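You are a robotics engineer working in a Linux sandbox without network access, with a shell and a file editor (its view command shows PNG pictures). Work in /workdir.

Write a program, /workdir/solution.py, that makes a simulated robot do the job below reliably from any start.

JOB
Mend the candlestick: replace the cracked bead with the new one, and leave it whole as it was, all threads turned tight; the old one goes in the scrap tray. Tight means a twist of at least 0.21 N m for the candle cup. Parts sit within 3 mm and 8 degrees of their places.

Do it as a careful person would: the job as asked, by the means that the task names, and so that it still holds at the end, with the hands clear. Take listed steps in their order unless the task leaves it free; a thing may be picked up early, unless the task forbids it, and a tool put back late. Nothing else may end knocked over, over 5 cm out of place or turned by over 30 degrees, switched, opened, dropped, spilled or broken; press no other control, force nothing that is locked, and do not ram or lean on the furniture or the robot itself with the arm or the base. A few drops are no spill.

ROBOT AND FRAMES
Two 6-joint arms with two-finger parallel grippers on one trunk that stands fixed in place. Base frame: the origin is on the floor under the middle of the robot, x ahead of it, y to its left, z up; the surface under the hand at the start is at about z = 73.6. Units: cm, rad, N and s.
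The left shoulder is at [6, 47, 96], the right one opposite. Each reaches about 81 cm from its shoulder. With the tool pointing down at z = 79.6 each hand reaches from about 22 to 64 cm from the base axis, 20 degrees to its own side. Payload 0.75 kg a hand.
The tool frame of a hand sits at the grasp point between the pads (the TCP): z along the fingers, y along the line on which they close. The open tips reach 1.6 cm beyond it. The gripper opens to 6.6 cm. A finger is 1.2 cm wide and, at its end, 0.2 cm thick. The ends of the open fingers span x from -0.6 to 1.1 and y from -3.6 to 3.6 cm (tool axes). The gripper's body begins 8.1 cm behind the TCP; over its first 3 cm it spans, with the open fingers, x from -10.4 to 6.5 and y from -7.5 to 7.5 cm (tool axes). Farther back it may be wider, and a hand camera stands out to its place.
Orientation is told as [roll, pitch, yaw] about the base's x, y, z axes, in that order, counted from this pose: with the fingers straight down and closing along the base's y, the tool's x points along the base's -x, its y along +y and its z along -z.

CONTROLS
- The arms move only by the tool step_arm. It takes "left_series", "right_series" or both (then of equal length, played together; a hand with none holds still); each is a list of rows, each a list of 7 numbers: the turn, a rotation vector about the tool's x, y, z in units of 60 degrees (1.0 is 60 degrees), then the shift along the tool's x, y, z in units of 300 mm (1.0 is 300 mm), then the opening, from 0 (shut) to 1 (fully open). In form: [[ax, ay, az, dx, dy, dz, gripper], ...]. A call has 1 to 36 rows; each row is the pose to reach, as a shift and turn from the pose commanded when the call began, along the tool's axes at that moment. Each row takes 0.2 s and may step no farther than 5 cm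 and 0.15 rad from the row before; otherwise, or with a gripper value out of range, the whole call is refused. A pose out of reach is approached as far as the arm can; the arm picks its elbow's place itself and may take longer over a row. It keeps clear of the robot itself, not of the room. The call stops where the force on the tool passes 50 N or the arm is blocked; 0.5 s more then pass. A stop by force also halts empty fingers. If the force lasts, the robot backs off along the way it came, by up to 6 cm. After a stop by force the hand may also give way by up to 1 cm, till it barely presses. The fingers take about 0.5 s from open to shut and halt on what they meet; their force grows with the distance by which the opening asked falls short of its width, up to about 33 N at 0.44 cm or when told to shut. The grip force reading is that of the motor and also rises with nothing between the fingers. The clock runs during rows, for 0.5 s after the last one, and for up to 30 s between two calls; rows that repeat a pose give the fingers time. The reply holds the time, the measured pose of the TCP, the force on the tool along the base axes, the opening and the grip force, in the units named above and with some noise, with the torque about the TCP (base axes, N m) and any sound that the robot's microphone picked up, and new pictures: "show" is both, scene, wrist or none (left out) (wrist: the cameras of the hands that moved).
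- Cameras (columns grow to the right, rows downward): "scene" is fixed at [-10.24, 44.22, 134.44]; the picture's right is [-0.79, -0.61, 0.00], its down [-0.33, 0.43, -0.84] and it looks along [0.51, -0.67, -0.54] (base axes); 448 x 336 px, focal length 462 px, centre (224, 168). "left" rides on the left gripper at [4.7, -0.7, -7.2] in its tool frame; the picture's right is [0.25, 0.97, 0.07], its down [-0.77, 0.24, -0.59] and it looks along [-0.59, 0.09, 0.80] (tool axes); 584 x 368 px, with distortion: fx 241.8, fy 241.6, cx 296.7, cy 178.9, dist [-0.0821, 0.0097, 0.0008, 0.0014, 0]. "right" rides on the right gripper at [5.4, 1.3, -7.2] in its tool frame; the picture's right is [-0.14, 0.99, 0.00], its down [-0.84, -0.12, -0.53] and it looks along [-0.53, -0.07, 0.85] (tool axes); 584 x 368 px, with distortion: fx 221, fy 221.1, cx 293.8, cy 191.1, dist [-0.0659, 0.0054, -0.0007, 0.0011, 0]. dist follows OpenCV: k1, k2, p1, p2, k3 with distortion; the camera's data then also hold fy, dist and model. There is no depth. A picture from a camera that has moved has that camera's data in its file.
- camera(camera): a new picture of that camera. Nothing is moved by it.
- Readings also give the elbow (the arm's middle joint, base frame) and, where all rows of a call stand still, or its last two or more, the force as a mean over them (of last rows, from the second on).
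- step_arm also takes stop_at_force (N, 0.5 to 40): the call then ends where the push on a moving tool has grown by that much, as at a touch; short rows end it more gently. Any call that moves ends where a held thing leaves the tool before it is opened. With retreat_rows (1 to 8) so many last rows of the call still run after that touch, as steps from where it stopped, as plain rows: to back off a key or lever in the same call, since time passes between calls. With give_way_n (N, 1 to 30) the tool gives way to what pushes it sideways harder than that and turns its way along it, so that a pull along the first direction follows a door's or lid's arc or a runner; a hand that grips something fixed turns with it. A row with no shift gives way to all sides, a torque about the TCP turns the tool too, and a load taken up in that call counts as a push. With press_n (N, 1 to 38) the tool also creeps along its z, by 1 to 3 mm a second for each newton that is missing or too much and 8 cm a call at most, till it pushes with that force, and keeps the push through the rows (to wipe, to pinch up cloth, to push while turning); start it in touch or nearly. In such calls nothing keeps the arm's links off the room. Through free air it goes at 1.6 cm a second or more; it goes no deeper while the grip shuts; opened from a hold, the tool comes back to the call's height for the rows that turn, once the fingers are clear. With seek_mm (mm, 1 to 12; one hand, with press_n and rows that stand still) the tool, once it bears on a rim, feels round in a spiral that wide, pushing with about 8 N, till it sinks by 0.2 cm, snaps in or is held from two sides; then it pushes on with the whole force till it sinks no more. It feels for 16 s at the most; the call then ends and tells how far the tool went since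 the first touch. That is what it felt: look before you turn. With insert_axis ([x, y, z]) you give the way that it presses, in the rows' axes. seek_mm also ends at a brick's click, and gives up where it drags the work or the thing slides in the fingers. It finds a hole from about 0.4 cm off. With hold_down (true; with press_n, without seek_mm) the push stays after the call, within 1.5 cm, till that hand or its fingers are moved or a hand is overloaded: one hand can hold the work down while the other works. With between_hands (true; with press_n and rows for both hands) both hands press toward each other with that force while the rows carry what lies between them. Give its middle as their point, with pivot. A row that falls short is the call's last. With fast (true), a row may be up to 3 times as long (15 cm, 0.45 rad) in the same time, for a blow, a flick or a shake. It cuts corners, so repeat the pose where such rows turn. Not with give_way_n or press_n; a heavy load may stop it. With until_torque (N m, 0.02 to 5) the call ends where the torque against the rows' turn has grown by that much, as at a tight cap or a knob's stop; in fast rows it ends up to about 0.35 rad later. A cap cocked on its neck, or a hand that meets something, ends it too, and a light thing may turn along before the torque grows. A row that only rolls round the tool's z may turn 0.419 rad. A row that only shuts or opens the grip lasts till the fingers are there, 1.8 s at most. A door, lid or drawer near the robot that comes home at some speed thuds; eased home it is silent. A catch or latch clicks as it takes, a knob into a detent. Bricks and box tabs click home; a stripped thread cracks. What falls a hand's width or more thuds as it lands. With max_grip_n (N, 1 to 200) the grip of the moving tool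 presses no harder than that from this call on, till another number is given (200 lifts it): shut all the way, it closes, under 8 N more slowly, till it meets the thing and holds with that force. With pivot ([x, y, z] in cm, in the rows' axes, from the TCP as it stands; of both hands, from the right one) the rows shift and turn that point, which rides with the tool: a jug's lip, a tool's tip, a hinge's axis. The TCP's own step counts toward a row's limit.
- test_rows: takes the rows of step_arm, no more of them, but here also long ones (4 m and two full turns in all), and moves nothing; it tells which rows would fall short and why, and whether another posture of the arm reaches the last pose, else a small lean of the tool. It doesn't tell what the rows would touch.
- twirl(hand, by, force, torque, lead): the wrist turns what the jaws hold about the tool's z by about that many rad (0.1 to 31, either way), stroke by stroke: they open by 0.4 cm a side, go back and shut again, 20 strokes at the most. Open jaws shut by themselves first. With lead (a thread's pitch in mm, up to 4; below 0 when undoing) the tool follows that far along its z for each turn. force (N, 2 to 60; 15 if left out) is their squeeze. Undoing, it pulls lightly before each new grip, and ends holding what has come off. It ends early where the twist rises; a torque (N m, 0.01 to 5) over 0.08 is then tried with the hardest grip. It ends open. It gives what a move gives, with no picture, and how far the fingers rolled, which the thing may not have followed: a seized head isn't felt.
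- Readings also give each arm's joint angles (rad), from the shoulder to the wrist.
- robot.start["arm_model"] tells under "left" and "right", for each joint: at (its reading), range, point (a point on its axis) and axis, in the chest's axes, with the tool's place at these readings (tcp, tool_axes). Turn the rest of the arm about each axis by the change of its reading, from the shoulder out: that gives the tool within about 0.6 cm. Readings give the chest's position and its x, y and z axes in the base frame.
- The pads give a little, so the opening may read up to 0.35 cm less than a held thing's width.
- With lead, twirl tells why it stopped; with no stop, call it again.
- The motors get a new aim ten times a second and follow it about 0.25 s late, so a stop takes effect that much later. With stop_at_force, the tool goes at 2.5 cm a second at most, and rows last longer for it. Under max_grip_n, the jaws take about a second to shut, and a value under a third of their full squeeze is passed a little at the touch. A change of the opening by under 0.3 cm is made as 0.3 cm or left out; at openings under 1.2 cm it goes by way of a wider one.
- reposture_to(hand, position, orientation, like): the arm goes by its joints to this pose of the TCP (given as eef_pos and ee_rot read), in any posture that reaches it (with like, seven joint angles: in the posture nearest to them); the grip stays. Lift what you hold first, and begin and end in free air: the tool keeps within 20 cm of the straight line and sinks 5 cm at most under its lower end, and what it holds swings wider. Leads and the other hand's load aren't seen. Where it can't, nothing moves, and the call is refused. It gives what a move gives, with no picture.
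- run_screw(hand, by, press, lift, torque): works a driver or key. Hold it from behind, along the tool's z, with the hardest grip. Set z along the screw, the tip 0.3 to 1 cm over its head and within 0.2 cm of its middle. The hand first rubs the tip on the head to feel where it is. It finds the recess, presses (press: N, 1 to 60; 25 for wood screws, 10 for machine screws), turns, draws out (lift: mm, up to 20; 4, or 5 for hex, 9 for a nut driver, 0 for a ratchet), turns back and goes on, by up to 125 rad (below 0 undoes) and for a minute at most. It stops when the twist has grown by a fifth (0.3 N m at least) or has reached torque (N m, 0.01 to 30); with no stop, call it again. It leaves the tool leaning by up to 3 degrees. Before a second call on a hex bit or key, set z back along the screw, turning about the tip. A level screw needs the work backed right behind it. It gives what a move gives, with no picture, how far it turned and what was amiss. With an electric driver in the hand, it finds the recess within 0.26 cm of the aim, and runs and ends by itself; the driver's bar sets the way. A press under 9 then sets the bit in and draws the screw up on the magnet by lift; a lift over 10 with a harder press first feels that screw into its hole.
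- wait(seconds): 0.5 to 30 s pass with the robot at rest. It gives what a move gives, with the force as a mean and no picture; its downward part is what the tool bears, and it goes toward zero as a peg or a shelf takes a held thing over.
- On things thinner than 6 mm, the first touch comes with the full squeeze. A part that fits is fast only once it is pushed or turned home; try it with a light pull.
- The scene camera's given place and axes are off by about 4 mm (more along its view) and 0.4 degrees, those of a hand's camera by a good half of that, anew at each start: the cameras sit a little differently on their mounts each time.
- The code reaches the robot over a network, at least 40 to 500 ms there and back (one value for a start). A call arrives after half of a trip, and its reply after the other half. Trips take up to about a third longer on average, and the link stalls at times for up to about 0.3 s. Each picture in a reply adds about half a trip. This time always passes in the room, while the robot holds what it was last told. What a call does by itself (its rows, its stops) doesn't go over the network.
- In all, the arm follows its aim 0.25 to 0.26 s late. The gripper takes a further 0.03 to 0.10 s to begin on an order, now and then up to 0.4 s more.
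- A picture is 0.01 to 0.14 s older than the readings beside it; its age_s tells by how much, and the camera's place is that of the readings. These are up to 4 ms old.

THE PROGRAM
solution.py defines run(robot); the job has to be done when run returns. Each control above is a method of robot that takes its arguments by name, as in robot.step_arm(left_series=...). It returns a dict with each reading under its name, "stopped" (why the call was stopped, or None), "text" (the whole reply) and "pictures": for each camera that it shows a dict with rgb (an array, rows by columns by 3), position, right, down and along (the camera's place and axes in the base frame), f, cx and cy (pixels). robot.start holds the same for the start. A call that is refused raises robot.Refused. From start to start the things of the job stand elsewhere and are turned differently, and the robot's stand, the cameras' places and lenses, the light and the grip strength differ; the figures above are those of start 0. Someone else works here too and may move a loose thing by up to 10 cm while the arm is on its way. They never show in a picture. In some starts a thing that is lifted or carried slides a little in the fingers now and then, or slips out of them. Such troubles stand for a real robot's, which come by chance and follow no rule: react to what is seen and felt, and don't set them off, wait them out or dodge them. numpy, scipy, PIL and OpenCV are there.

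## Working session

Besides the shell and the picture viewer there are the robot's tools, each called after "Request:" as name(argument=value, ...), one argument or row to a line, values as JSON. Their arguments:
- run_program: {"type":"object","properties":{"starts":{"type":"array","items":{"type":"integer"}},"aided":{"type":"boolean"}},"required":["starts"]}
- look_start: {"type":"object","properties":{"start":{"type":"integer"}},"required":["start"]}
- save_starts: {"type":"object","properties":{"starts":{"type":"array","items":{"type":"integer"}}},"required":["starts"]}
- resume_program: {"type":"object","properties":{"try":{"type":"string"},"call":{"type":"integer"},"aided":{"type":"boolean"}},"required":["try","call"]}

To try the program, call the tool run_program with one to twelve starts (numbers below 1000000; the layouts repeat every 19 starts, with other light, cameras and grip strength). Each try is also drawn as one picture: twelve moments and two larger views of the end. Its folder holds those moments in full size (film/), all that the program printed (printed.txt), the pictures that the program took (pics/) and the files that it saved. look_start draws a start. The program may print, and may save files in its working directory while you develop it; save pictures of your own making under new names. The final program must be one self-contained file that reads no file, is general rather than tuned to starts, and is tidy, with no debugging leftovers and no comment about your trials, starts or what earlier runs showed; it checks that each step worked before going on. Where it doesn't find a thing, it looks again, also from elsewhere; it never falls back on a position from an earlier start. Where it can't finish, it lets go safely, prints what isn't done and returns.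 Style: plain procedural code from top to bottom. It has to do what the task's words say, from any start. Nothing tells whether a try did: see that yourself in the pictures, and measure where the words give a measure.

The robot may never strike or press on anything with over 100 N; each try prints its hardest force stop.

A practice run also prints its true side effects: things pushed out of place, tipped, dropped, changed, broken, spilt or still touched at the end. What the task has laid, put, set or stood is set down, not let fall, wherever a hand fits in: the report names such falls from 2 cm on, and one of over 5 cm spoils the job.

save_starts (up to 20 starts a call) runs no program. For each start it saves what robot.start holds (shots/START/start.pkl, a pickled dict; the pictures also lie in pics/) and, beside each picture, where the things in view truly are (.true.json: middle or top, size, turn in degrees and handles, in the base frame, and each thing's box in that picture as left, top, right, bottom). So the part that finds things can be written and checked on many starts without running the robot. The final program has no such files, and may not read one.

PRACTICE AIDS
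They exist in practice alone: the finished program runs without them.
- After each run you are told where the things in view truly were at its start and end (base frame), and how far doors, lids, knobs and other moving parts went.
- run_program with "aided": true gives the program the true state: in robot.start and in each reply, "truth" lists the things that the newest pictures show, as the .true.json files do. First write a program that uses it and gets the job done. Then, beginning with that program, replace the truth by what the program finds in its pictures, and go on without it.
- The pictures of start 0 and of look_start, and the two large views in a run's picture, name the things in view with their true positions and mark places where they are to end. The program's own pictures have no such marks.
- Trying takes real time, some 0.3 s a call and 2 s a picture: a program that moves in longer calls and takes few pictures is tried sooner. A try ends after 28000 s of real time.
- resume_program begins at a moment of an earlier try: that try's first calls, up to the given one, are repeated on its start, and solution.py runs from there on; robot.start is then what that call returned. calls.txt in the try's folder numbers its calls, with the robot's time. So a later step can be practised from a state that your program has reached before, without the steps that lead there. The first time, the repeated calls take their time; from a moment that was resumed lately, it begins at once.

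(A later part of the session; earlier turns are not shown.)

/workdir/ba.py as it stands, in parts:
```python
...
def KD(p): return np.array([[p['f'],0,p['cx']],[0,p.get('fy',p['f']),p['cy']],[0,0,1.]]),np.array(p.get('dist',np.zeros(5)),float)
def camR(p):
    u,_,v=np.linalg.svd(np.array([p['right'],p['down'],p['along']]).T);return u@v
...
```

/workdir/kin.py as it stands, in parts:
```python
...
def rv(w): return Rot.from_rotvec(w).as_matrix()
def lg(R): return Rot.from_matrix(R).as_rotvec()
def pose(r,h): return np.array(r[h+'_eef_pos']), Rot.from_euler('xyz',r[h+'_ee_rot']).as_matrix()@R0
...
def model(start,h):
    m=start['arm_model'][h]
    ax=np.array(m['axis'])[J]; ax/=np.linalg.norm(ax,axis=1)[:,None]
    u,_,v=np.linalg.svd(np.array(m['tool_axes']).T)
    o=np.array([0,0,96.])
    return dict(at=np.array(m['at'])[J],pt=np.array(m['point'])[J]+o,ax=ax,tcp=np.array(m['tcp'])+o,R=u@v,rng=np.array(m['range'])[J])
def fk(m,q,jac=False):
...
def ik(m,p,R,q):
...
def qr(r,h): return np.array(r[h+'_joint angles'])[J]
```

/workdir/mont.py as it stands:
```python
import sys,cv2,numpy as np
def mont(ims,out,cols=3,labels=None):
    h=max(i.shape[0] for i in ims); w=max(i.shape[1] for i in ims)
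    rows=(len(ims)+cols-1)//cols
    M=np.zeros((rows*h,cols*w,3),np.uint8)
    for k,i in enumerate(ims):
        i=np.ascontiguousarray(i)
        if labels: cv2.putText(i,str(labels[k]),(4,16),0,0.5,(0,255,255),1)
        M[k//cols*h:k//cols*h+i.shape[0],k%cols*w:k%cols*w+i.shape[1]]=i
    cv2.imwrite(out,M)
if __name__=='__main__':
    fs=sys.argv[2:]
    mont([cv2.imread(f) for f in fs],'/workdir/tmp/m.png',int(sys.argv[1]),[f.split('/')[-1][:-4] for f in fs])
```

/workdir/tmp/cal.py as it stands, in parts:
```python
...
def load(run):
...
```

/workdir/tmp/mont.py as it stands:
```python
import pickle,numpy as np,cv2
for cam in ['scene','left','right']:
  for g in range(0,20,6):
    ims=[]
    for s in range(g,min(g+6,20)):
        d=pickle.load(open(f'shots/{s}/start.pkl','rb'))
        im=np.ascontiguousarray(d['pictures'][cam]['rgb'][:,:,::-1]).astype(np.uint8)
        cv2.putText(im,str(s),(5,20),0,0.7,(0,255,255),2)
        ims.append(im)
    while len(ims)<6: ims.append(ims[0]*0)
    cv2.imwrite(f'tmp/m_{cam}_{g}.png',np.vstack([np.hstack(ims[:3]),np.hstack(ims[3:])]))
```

```bash
cd /workdir; cat > tmp/cal2.py <<'E'
import sys; sys.path.insert(0,'.'); sys.path.insert(0,'tmp')
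from cal import *
for run in sys.argv[1:]:
    L,B,C,R,X,cnt,z0=load(run)
    D=[];M={h:model(L[0],h) for h in('left','right')};MT={}
    for h in M:
        m=M[h];Mt=[]
        for k,(i,hh) in enumerate(B['idx']):
            if hh!=h: continue
            r=L[i];p,Rt=pose(r,h);q=ik(m,p,Rt,qr(r,h))
            Mt.append((Rt.T@(B['C0'][k]-p),Rt.T@B['R0'][k]))
            if cnt[k]>40:D.append((h,k,q))
        MT[h]=(np.mean([a for a,b in Mt],0),Rot.from_matrix([b for a,b in Mt]).mean().as_matrix())
    o=np.array([38,-5,z0])
    def cam(h,q,x):
        y=x[:12] if h=='left' else x[12:24]
        p,Rt=fk(M[h],q+y[:6]);return p+Rt@(MT[h][0]+y[6:9]),Rt@rv(y[9:12])@MT[h][1]
    sg=np.r_[np.tile([.03,.03,.03,.06,.06,.06,.4,.4,.4,.004,.004,.004],2),9,9,9,1,1,1,1]
    def res(x):
        out=[];G=rv(x[27:30])
        for h,k,q in D:
            c,Rr=cam(h,q,x);out.append(np.r_[G@(C[k]-o)*(1+x[30])+o+x[24:27]-c,lg(G@R[k]@Rr.T)*25]/0.04)
        return np.r_[np.ravel(out),x/sg]
    s=least_squares(res,np.zeros(31),max_nfev=10);x=s.x
    print(run,'rms',s.fun[:-31].std(),'G',x[24:27],x[27:30]*57.3,x[30])
    for y in(x[:12],x[12:24]):print('  ',y[:6]*57.3,y[6:9],y[9:]*57.3)
    G=rv(x[27:30]);C2=(C-o)@G.T*(1+x[30])+o+x[24:27];R2=G@R
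    for name in('cracked bead','candle cup'):
        A=np.zeros((3,3));b=np.zeros(3)
        for h,k,q in D:
            r=L[B['idx'][k][0]]
            import glob,json
        break
    pickle.dump(dict(x=x,MT=MT,C=C2,R=R2,cnt=cnt,idx=B['idx']),open(run+'/cal.pkl','wb'))
E
python3 tmp/cal2.py runs/003_start0 runs/003_start5 runs/003_start11
cat > tmp/prof.py <<'E'
import sys; sys.path.insert(0,'.')
from ba import *
from mont import mont
run='runs/003_start0';L=pickle.load(open(run+'/log.pkl','rb'));c=pickle.load(open(run+'/cal.pkl','rb'))
o=np.array([38.2,-2.8,74.4]);ims=[];lab=[]
for k in np.argsort(c['C'][:,2])[:4]:
    i,h=c['idx'][k];p=L[i]['pictures'][h];d=o-c['C'][k];v=np.cross(d,[0,0,1]);v/=np.linalg.norm(v)
    a,z=np.meshgrid(np.arange(-5.2,5.2,.025),np.arange(17.5,-3,-.025))
    P=o+a[...,None]*v+z[...,None]*[0,0,1]
    uv=cv2.projectPoints(((P-c['C'][k])@c['R'][k]).reshape(-1,3),np.zeros(3),np.zeros(3),*KD(p))[0].reshape(*a.shape,2).astype(np.float32)
    im=cv2.remap(p['rgb'][:,:,::-1].astype(np.uint8),uv,None,cv2.INTER_CUBIC)
    im[20::40,::6]=(0,255,0);im[::6,8::40]=(0,255,0);ims.append(im);lab.append(f'{i} {h} {np.round(d,1)}')
mont(ims,'tmp/m.png',4,lab)
E
python3 tmp/prof.py
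```

```text
plane [ 0.58 -0.46 75.09] 172 0.02060813898357594 74.4
runs/003_start0 rms 1.0209732684151243 G [-0.41 -0.03  0.25] [-0.08 -0.1   0.9 ] 0.034332968693650594
   [ 0.53 -0.49  0.42 -0.91  1.43  1.75] [ 0.19  0.04 -0.55] [-0.08 -0.04 -0.01]
   [-0.6  -0.37  0.34  1.06  2.69 -4.49] [ 0.11  0.39 -0.12] [ 0.08 -0.1  -0.03]
plane [ 0.39 -0.92 74.9 ] 19 0.05248868449159261 74.4
runs/003_start5 rms 1.3528061540144485 G [-0.58  1.15  0.24] [0.2  0.24 0.54] 0.0178267818774492
   [-2.38 -0.61  0.62  6.39  0.61  5.4 ] [ 0.56 -0.11 -0.67] [ 0.32  0.24 -0.02]
   [ 0.86 -0.06 -0.01 -1.76 -0.44  5.  ] [0.27 0.1  0.23] [ 0.05 -0.09  0.02]
plane [ 1.15 -0.34 75.07] 19 0.07866245868007127 74.5
runs/003_start11 rms 1.0782178738520982 G [ 0.17  0.   -0.12] [-0.4  -0.5  -0.75] 0.0342750028244364
   [ 0.8   0.33 -0.29 -2.99  1.72  0.76] [0.01 0.56 0.25] [-0.32 -0.02 -0.02]
   [-1.75  0.05 -0.41  4.09  1.37 -2.32] [ 0.2   0.06 -0.29] [ 0.17 -0.18 -0.01]
```

View /workdir/tmp/m.png

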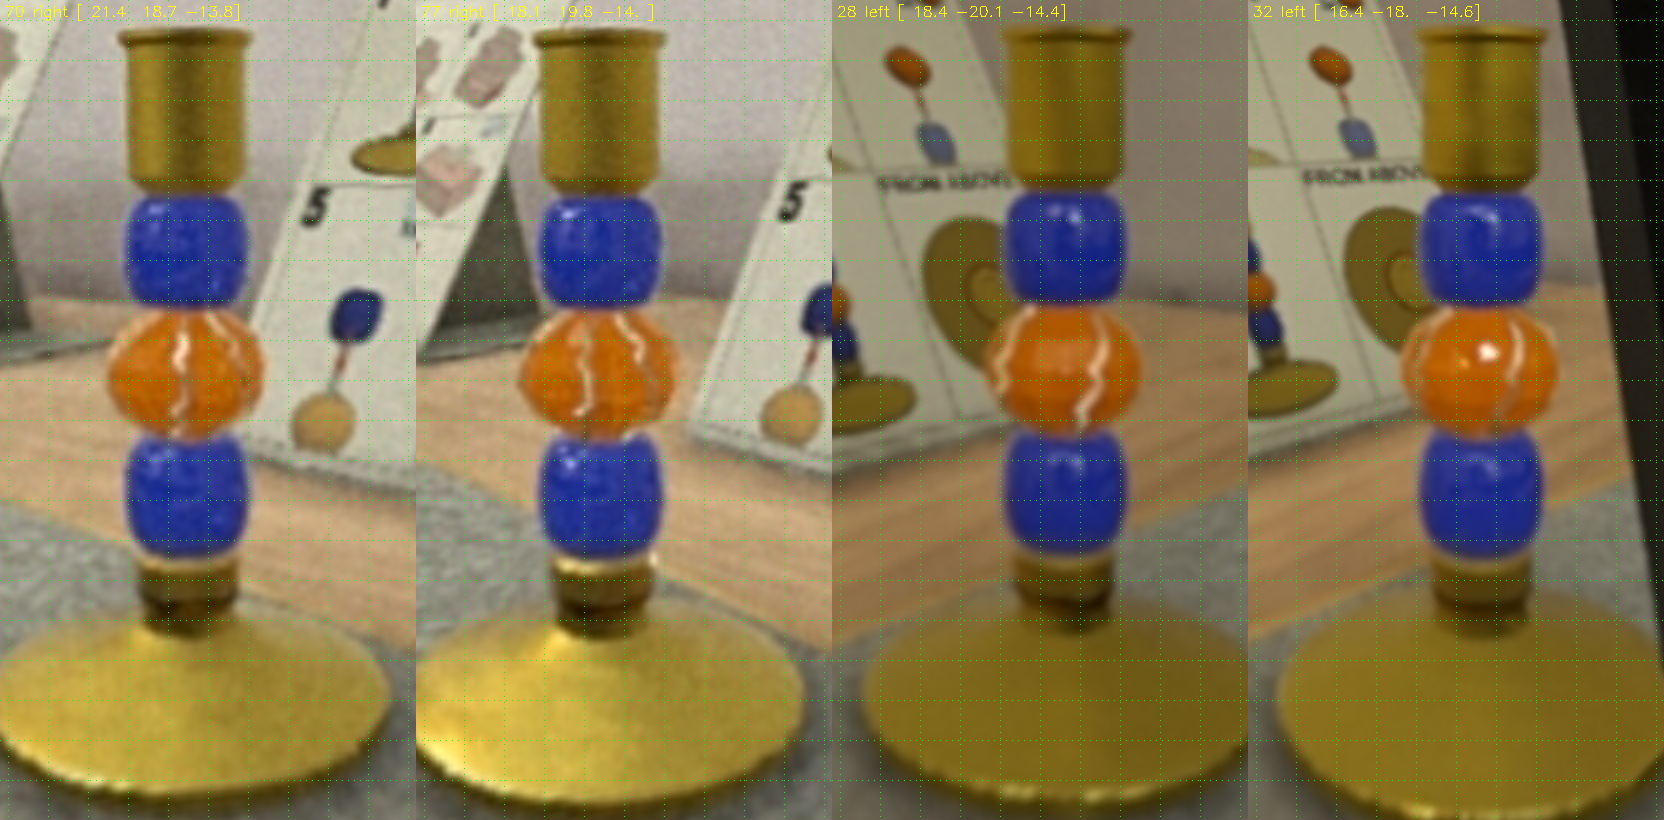

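```bash
cd /workdir; ls . runs; cat > tmp/tips.py <<'E'
import sys; sys.path.insert(0,'.')
from ba import *
from mont import mont
ims=[];lab=[]
for s in(0,5,11):
  run=f'runs/003_start{s}';L=pickle.load(open(run+'/log.pkl','rb'));c=pickle.load(open(run+'/cal.pkl','rb'))
  for n,h in enumerate(('left','right')):
    ps=[L[i]['pictures'][h] for i,hh in c['idx'] if hh==h]
    im=np.mean([p['rgb'][:,:,::-1] for p in ps],0);im=(255*(im/255)**0.5).astype(np.uint8)
    y=c['x'][12*n:12*n+12];ct,Rc=c['MT'][h]
    for sg in(-1,1):
        P=np.array([[.6,3.3*sg,1.6],[-.6,3.3*sg,1.6],[.6,3.3*sg,0],[-.6,3.3*sg,0]])
        pr=lambda ct,Rc:cv2.projectPoints((P-ct)@Rc,np.zeros(3),np.zeros(3),*KD(ps[0]))[0].reshape(-1,2)
        a=pr(ct,Rc);b=pr(ct+y[6:9],rv(y[9:])@Rc);o=np.round(a.mean(0)).astype(int)-36
        z=cv2.resize(im[o[1]:o[1]+72,o[0]:o[0]+72],None,fx=5,fy=5,interpolation=cv2.INTER_CUBIC)
        for u in a:cv2.circle(z,tuple(((u-o+.5)*5).astype(int)),2,(0,0,255),-1)
        for u in b:cv2.circle(z,tuple(((u-o+.5)*5).astype(int)),2,(0,255,0),-1)
        ims.append(z);lab.append(f'{s} {h}')
mont(ims,'tmp/m.png',4,lab)
E
python3 tmp/tips.py
```

```text
.:
ba.py
kin.py
mont.py
pics
runs
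shots
solution.py
start0
tmp

runs:
002_start0
003_start0
003_start11
003_start5
```

View /workdir/tmp/m.png

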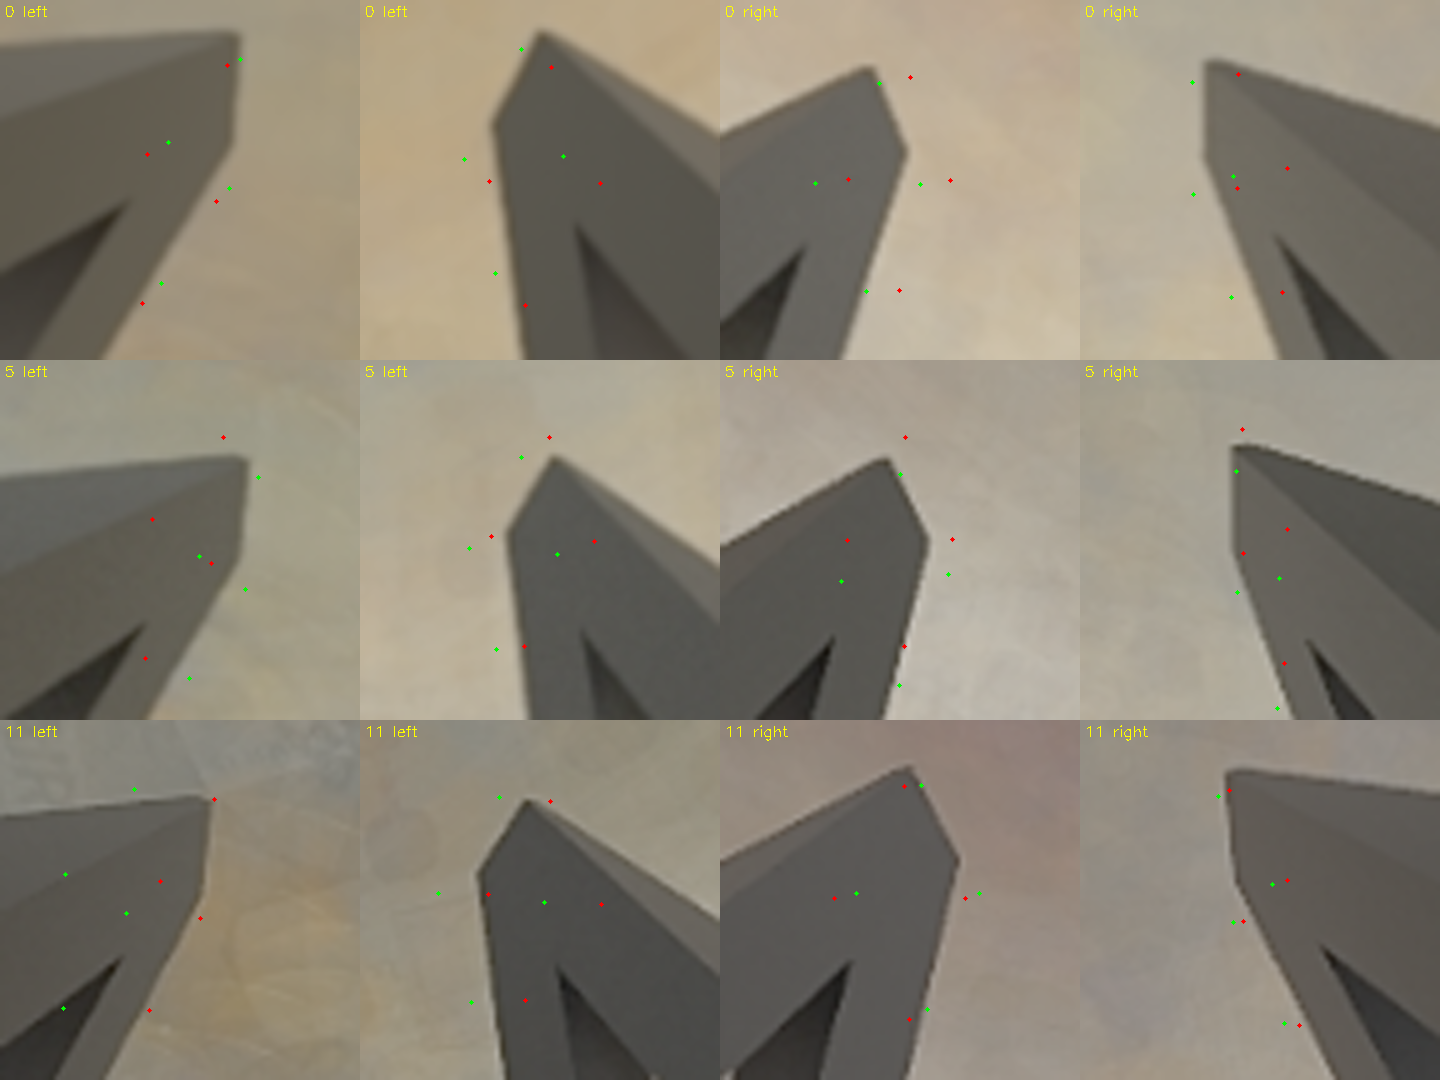

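```bash
cd /workdir; cat > tmp/fing.py <<'E'
import sys; sys.path.insert(0,'.')
from ba import *
from mont import mont
from scipy.optimize import least_squares,minimize
from scipy.ndimage import map_coordinates as mc
def proj(p,X):
    x=X[...,0]/X[...,2];y=X[...,1]/X[...,2];k1,k2,p1,p2,k3=p['dist'];r=x*x+y*y;g=1+r*(k1+r*(k2+r*k3))
    return np.stack([p['f']*(x*g+2*p1*x*y+p2*(r+2*x*x))+p['cx'],p['fy']*(y*g+p1*(r+2*y*y)+2*p2*x*y)+p['cy']],-1)
def lines(g):
    xa,xb,zt,ya,fx,fy,bx,by,yt=g;out=[];tan=[]
    for sg in(-1,1):
        t=np.linspace(0.3,2.6,12)[:,None];u=np.linspace(.25,.75,8)[:,None]
        A=np.array([xa,ya,zt]);dA=np.array([fx,fy,-1]);B=np.array([xb,yt,zt]);dB=np.array([bx,by,-1]);A2=np.array([xa,yt,zt])
        out.append(np.vstack([A+t*dA,A2+u*(B-A2),B+t*dB])*[1,sg,1]);tan.append(np.vstack([-dA+0*t,B-A2+0*u,dB+0*t])*[1,sg,1]*sg)
    return np.vstack(out),np.vstack(tan)
def un(v,g,d):
    P,T=lines(g);a=proj(v['p'],(P-v['ct']-d)@v['Rc']);b=proj(v['p'],(P+T*.01-v['ct']-d)@v['Rc'])-a
    n=np.c_[-b[:,1],b[:,0]];return a,n/np.linalg.norm(n,axis=1)[:,None]
def samp(im,uv): return mc(im,[uv[...,1],uv[...,0]],order=1,mode='nearest')
def coarse(v,g):
    best=None;im=cv2.GaussianBlur(np.log(v['g']+20),(0,0),1.2)
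    P,T=lines(g);_,n=un(v,g,np.zeros(3))
    G=np.array(np.meshgrid(np.arange(-.8,.81,.08),np.arange(-.8,.81,.08),np.arange(-1.4,1.41,.2))).reshape(3,-1).T
    a=proj(v['p'],((P-v['ct'])@v['Rc'])[None]-G[:,None])
    s=np.clip(samp(im,a+2*n)-samp(im,a-2*n),-.5,.5).mean(1)
    return v['Rc']@G[s.argmax()]
def meas(v,g,d,w=4):
    a,n=un(v,g,d);t=np.arange(-w,w+.01,.25);im=cv2.GaussianBlur(v['g'],(0,0),.7)
    S=samp(im,a[:,None]+n[:,None]*(t[:,None]+1))-samp(im,a[:,None]+n[:,None]*(t[:,None]-1))
    W=np.maximum(S-.6*S.max(1,keepdims=True),1e-9);return a+n*((W*t).sum(1)/W.sum(1))[:,None],n,S.max(1)>12
if __name__=='__main__':
  V=[]
  for s in range(20):
    d=pickle.load(open(f'shots/{s}/start.pkl','rb'))
    for h in('left','right'):
        p=d['pictures'][h];a,Rt=pose(d,h)
        V.append(dict(p=p,ct=Rt.T@(p['position']-a),Rc=Rt.T@camR(p),g=p['rgb'].astype(np.float32).mean(2),n=f'{s}{h[0]}'))
  g=np.array([.6,-.5,1.6,3.5,.15,.4,0,0,3.3])
  for it in range(4):
    if it<2: D=np.array([coarse(v,g) for v in V])
    Ms=[meas(v,g,d,4 if it<3 else 2.5) for v,d in zip(V,D)]
    def res(x):
        D=x[9:].reshape(-1,3)
        return np.concatenate([((un(v,x[:9],d)[0]-m[0])*m[1]).sum(1)*m[2] for v,d,m in zip(V,D,Ms)]+[D.sum(0)*.05]*30+[[(x[3]-x[8]-.2)*3]])
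    Sp=sp.lil_matrix((64*40+91,129));Sp[:,:9]=1
    for k in range(40):Sp[64*k:64*k+64,9+3*k:12+3*k]=1
    s=least_squares(res,np.r_[g,D.ravel()],loss='soft_l1',f_scale=.3,max_nfev=12);g=s.x[:9];D=s.x[9:].reshape(-1,3)
    print(np.round(g,3).tolist(),np.median(abs(s.fun[:2560])))
  Dc=np.array([d@v['Rc'] for v,d in zip(V,D)]);print(Dc.std(0),Dc.mean(0))
  for k in(0,1,10,11,22,23):print(V[k]['n'],D[k])
  print(np.array([np.median(abs(e)) for e in s.fun[:2560].reshape(40,64)]))
E
time python3 tmp/fing.py
```

```text
[0.565, -0.38, 1.802, 3.669, 0.211, 0.407, -0.233, 0.065, 3.344] 0.16366906100460676
[0.619, -0.346, 1.83, 3.64, 0.207, 0.422, -0.342, 0.094, 3.347] 0.13241346857554398
[-0.101, -1.233, 3.323, 4.253, 0.206, 0.424, -0.357, 0.098, 3.912] 0.13286662427720905
[0.581, -0.401, 1.927, 3.676, 0.209, 0.417, -0.354, 0.097, 3.385] 0.12318239157552408
[0.14 0.18 0.34] [-0.   -0.01 -0.01]
0l [ 0.04  0.02 -0.4 ]
0r [0.   0.37 0.09]
5l [ 0.37 -0.22 -0.13]
5r [0.2  0.18 0.28]
11l [ 0.33  0.05 -0.2 ]
11r [ 0.05  0.05 -0.15]
[0.2  0.09 0.11 0.07 0.05 0.18 0.18 0.08 0.16 0.25 0.12 0.06 0.34 0.08 0.2  0.37 0.2  0.12 0.11 0.3  0.12 0.24 0.1  0.11 0.08 0.14 0.3  0.12 0.06 0.07 0.16 0.09 0.17 0.06 0.07 0.08 0.25 0.18 0.06
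 0.11]
real	0m29.626s
user	0m33.379s
sys	0m0.606s
```

```bash
cd /workdir; cat > tmp/fr.py <<'E'
import pickle,sys; sys.path.insert(0,'.')
from kin import *
np.set_printoptions(precision=1,suppress=True,linewidth=200)
for s in(0,5,11):
  L=pickle.load(open(f'runs/003_start{s}/log.pkl','rb'))
  for h in('left','right'):
    rs=[r for r in L[1:] if r['hand']==h];m=model(L[0],h)
    cq=np.array([r['cq'] for r in rs]);q=np.array([qr(r,h) for r in rs]);e=(q-cq)[1:]*1000;d=np.diff(cq,axis=0)
    tau=np.array([fk(m,a,True)[2].T@np.r_[np.array(r[h+'_contact_force'])/100,r[h+'_torque']] for a,r in zip(q,rs)])[1:]
    print(s,h,len(rs))
    for nm,sel in(('+',d>.05),('-',d<-.05)):
        print('  ',nm,' '.join('%6.1f±%4.1f(%5.2f)'%(np.median(e[sel[:,j],j]),e[sel[:,j],j].std(),np.median(tau[sel[:,j],j])) for j in range(6)))
E
python3 tmp/fr.py
```

```text
0 left 36
   +   -3.1± 2.9(-0.11)  -13.5± 2.7( 0.92)   -6.1± 4.2(-1.34)   -2.9± 4.8( 0.01)   -3.6± 4.1( 0.84)   -3.3± 8.3(-0.00)
   -    3.0± 1.9( 0.02)   18.6± 5.0( 0.05)    9.4± 5.9( 2.16)   -2.2± 7.7( 0.02)    4.1± 4.2(-0.63)    4.1± 5.3( 0.01)
0 right 45
   +   -2.5± 2.6(-0.09)   -6.3± 5.4( 0.44)   -5.4± 5.1(-1.42)   -6.4±18.3( 0.02)   -0.6± 4.4( 0.79)   -2.2±18.4( 0.01)
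   -    3.9± 3.4( 0.19)   22.7± 6.5(-0.01)    3.1± 4.9( 1.46)   -2.6± 9.9( 0.03)    4.9± 4.9(-0.92)    5.5± 6.0(-0.01)
5 left 24
   +   -0.7± 2.0(-0.31)  -17.8± 3.2( 0.52)   -5.9± 4.8(-1.60)    1.3± 4.3( 0.03)   -4.5± 4.6( 1.11)   -4.3± 5.8( 0.00)
   -    3.1± 3.8( 0.10)   19.6± 5.5( 0.01)    5.6±19.6( 1.44)   -5.0± 2.2(-0.01)    5.4± 7.5(-0.58)    7.0± 4.5( 0.01)
5 right 45
   +   -2.8± 4.3(-0.17)   -6.3± 4.9( 0.44)   -8.3± 4.0(-1.44)  -12.9±14.9( 0.04)   -1.7± 4.4( 0.66)    0.9±12.6(-0.00)
   -    3.5± 2.7( 0.30)   30.4± 5.8(-0.02)    7.4± 5.7( 1.69)   -7.9± 6.5(-0.01)    3.9± 4.3(-1.04)    7.1± 4.4(-0.01)
11 left 20
   +   -3.1± 2.0(-0.07)  -12.4± 2.6( 0.38)   -3.7± 2.6(-1.24)   -1.5± 4.7( 0.00)   -2.7± 4.0( 0.75)   -4.5± 5.8(-0.01)
   -    3.0± 1.8(-0.03)   21.3± 2.8( 0.10)    6.0± 9.0( 1.33)   -2.6± 9.0(-0.01)    3.6± 3.5(-0.71)    1.8± 3.3(-0.00)
11 right 45
   +   -1.7± 2.7(-0.09)   -7.1± 3.0( 0.29)   -6.7± 3.3(-1.09)   -8.2± 8.2(-0.00)    0.4± 3.7( 0.77)   -2.2± 8.5(-0.01)
   -    4.6± 2.6( 0.18)   27.1± 6.9( 0.12)    3.1± 3.4( 1.42)   -3.0± 5.5( 0.00)    6.3± 3.6(-0.58)    6.6± 3.3( 0.00)
```

```bash
cd /workdir; cat > tmp/rat.py <<'E'
import json,numpy as np,pickle,cv2
np.set_printoptions(precision=3,suppress=True,linewidth=200)
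A=[]
for s in range(20):
    seen={}
    for c in ['scene','left','right']:
        for t in json.load(open(f'shots/{s}/pics/000_{c}.true.json'))['things']:
            if 'centre' in t: seen[(t['name'],tuple(t['centre']))]=t
    foot=[t for t in seen.values() if t['name']=='candlestick foot'][0]
    st=sorted([t for t in seen.values() if abs(t['centre'][0]-foot['centre'][0])<.5 and abs(t['centre'][1]-foot['centre'][1])<.5],key=lambda t:t['foot_top_z'][0])
    z0=foot['foot_top_z'][0]
    A.append([[t['size'][0],t['size'][2],t['foot_top_z'][0]-z0,t['centre'][2]-z0,t['foot_top_z'][1]-z0] for t in st])
A=np.array(A);s=(A[:,0,0]+A[:,0,1]+A[:,5,4]+A[:,5,3]);s=s/s.mean()
print(s);print((A/s[:,None,None]).mean(0));print((A/s[:,None,None]).std(0))
for name in ['new bead','large blue bead','candlestick foot','scrap tray','candle cup']:
  out=[]
  for s in range(20):
    d=pickle.load(open(f'shots/{s}/start.pkl','rb'))
    for c in ['left','right']:
        for t in json.load(open(f'shots/{s}/pics/000_{c}.true.json'))['things']:
            if t['name']==name and 'box' in t:
                l,u,r,b=t['box'];w=(r-l)//4;h=(b-u)//4
                if w<4 or h<4: continue
                m=np.median(d['pictures'][c]['rgb'][u+h:b-h,l+w:r-w].reshape(-1,3),0)
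                hsv=cv2.cvtColor(m[None,None].astype(np.float32),cv2.COLOR_RGB2HSV)[0,0];hsv[0]=(hsv[0]+60)%360-60;out.append(hsv)
  print(name,len(out));print(np.percentile(out,[0,10,50,90,100],axis=0).T)
E
python3 tmp/rat.py; python3 mont.py 3 $(ls runs/003_start11/pics/*left.png | sed -n '3p;8p;15p') $(ls runs/003_start11/pics/*right.png | sed -n '14p') $(ls runs/003_start5/pics/*right.png | sed -n '14p;35p')
```

```text
[1.022 1.035 1.016 0.968 0.981 0.964 1.015 0.969 1.032 0.984 1.024 1.011 0.981 1.016 1.015 1.037 0.964 0.964 0.981 1.022]
[[ 9.57  13.265  0.     6.65  13.28 ]
 [ 2.475  0.954  2.895  3.37   3.845]
 [ 3.07   2.67   3.83   5.18   6.52 ]
 [ 3.845  3.07   6.52   8.046  9.595]
 [ 3.07   2.67   9.595 10.935 12.27 ]
 [ 2.93   3.845 12.265 14.18  16.11 ]]
[[0.022 0.033 0.    0.035 0.033]
 [0.028 0.028 0.036 0.035 0.038]
 [0.028 0.024 0.032 0.028 0.024]
 [0.021 0.028 0.024 0.038 0.034]
 [0.028 0.024 0.034 0.034 0.041]
 [0.027 0.021 0.039 0.024 0.025]]
new bead 31
[[nan nan nan nan nan]
 [nan nan nan nan nan]
 [nan nan nan nan nan]]
large blue bead 59
[[nan nan nan nan nan]
 [nan nan nan nan nan]
 [nan nan nan nan nan]]
candlestick foot 38
[[nan nan nan nan nan]
 [nan nan nan nan nan]
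 [nan nan nan nan nan]]
scrap tray 36
[[nan nan nan nan nan]
 [nan nan nan nan nan]
 [nan nan nan nan nan]]
candle cup 29
[[ 26.118  27.412  36.19   41.233  60.   ]
 [  0.217   0.714   0.803   0.946   0.988]
 [ 23.     65.     78.5    94.2   107.   ]]
numpy/_core/fromnumeric.py:3860: RuntimeWarning: Mean of empty slice.
  return _methods._mean(a, axis=axis, dtype=dtype,
numpy/_core/_methods.py:136: RuntimeWarning: invalid value encountered in divide
  ret = um.true_divide(
```

View /workdir/tmp/m.png

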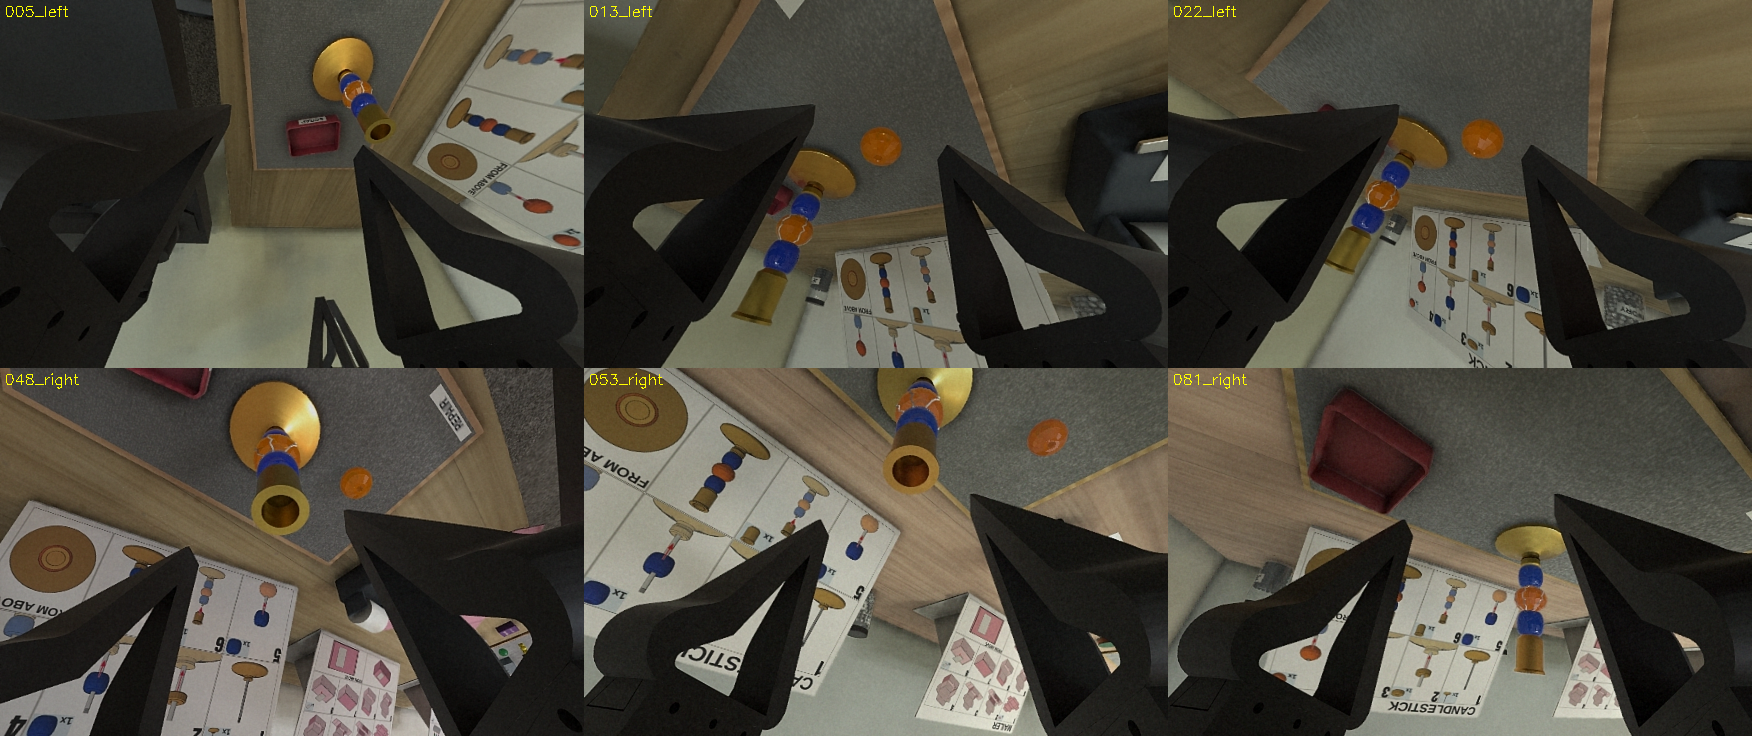

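```bash
cd /workdir; cat > tmp/col.py <<'E'
import json,numpy as np,pickle,cv2
np.set_printoptions(precision=2,suppress=True,linewidth=200)
def wb(rgb):
    a=rgb[:200:3,::3].reshape(-1,3).astype(np.float32)+1;g=np.ones(3)
    for lim in(.35,.2,.15):
        b=a/g;m=(1-b.min(1)/b.max(1)<lim)&(a.mean(1)>42)&(a.max(1)<235)
        g=np.median(a[m]/a[m].mean(1,keepdims=True),0)
    return g,np.median(a[m].mean(1))
res={}
for s in range(20):
    d=pickle.load(open(f'shots/{s}/start.pkl','rb'))
    for c in ['left','right']:
        rgb=d['pictures'][c]['rgb'];g,v=wb(rgb);res.setdefault('wb',[]).append([*g,v])
        for t in json.load(open(f'shots/{s}/pics/000_{c}.true.json'))['things']:
            name=t['name']
            if name in['new bead','large blue bead','candlestick foot','scrap tray','candle cup'] and 'box' in t:
                l,u,r,b=t['box'];w=(r-l)//5;h=(b-u)//5
                if w<3 or h<3 or u<2 or l<2 or r>582: continue
                px=(rgb[u+h:b-h,l+w:r-w]/g).astype(np.float32);hsv=cv2.cvtColor(px,cv2.COLOR_RGB2HSV).reshape(-1,3);hsv[:,0]=(hsv[:,0]+60)%360-60
                ok=(hsv[:,1]>.35)&((hsv[:,0]>180)==('blue' in name))
                if ok.mean()>.3:res.setdefault(name,[]).append(np.r_[np.median(hsv[ok],0)/[1,1,v],np.percentile(hsv[ok,0],[10,90])])
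for k,v in res.items():print(k,len(v),*np.percentile(v,[0,10,50,90,100],axis=0).T)
E
python3 tmp/col.py
```

```text
wb 40 [1.03 1.04 1.1  1.2  1.25] [0.89 0.99 1.02 1.06 1.08] [0.75 0.82 0.89 0.92 0.96] [ 54.67  69.97  82.17 115.03 129.33]
candlestick foot 28 [34.72 37.81 42.88 49.61 57.6 ] [0.5  0.53 0.6  0.69 0.74] [1.18 1.28 1.77 2.01 2.13] [17.47 22.68 31.01 39.74 50.31] [38.32 41.12 46.79 55.84 63.44]
large blue bead 51 [224.76 228.13 231.42 234.81 237.8 ] [0.58 0.65 0.7  0.73 0.78] [0.82 1.14 1.43 1.61 1.85] [222.12 225.5  229.15 232.78 235.17] [226.63 231.49 237.01 252.56 262.49]
new bead 27 [15.95 18.59 26.   32.28 42.48] [0.68 0.73 0.82 0.92 0.98] [0.87 1.25 1.83 2.09 2.18] [14.05 15.78 23.33 30.52 41.42] [17.95 20.22 27.93 33.66 44.22]
candle cup 25 [29.34 31.78 39.01 44.91 47.64] [0.55 0.64 0.76 0.89 0.97] [0.66 0.78 0.95 1.1  1.23] [11.18 21.19 30.61 33.41 42.25] [33.65 36.   43.28 49.09 52.99]
scrap tray 23 [-21.07 -15.55   0.8    9.51  12.61] [0.44 0.48 0.56 0.66 0.73] [0.48 0.61 0.9  1.12 1.22] [-24.03 -17.77  -2.75   6.28  10.43] [-18.65 -12.83   3.54  13.14  15.56]
```

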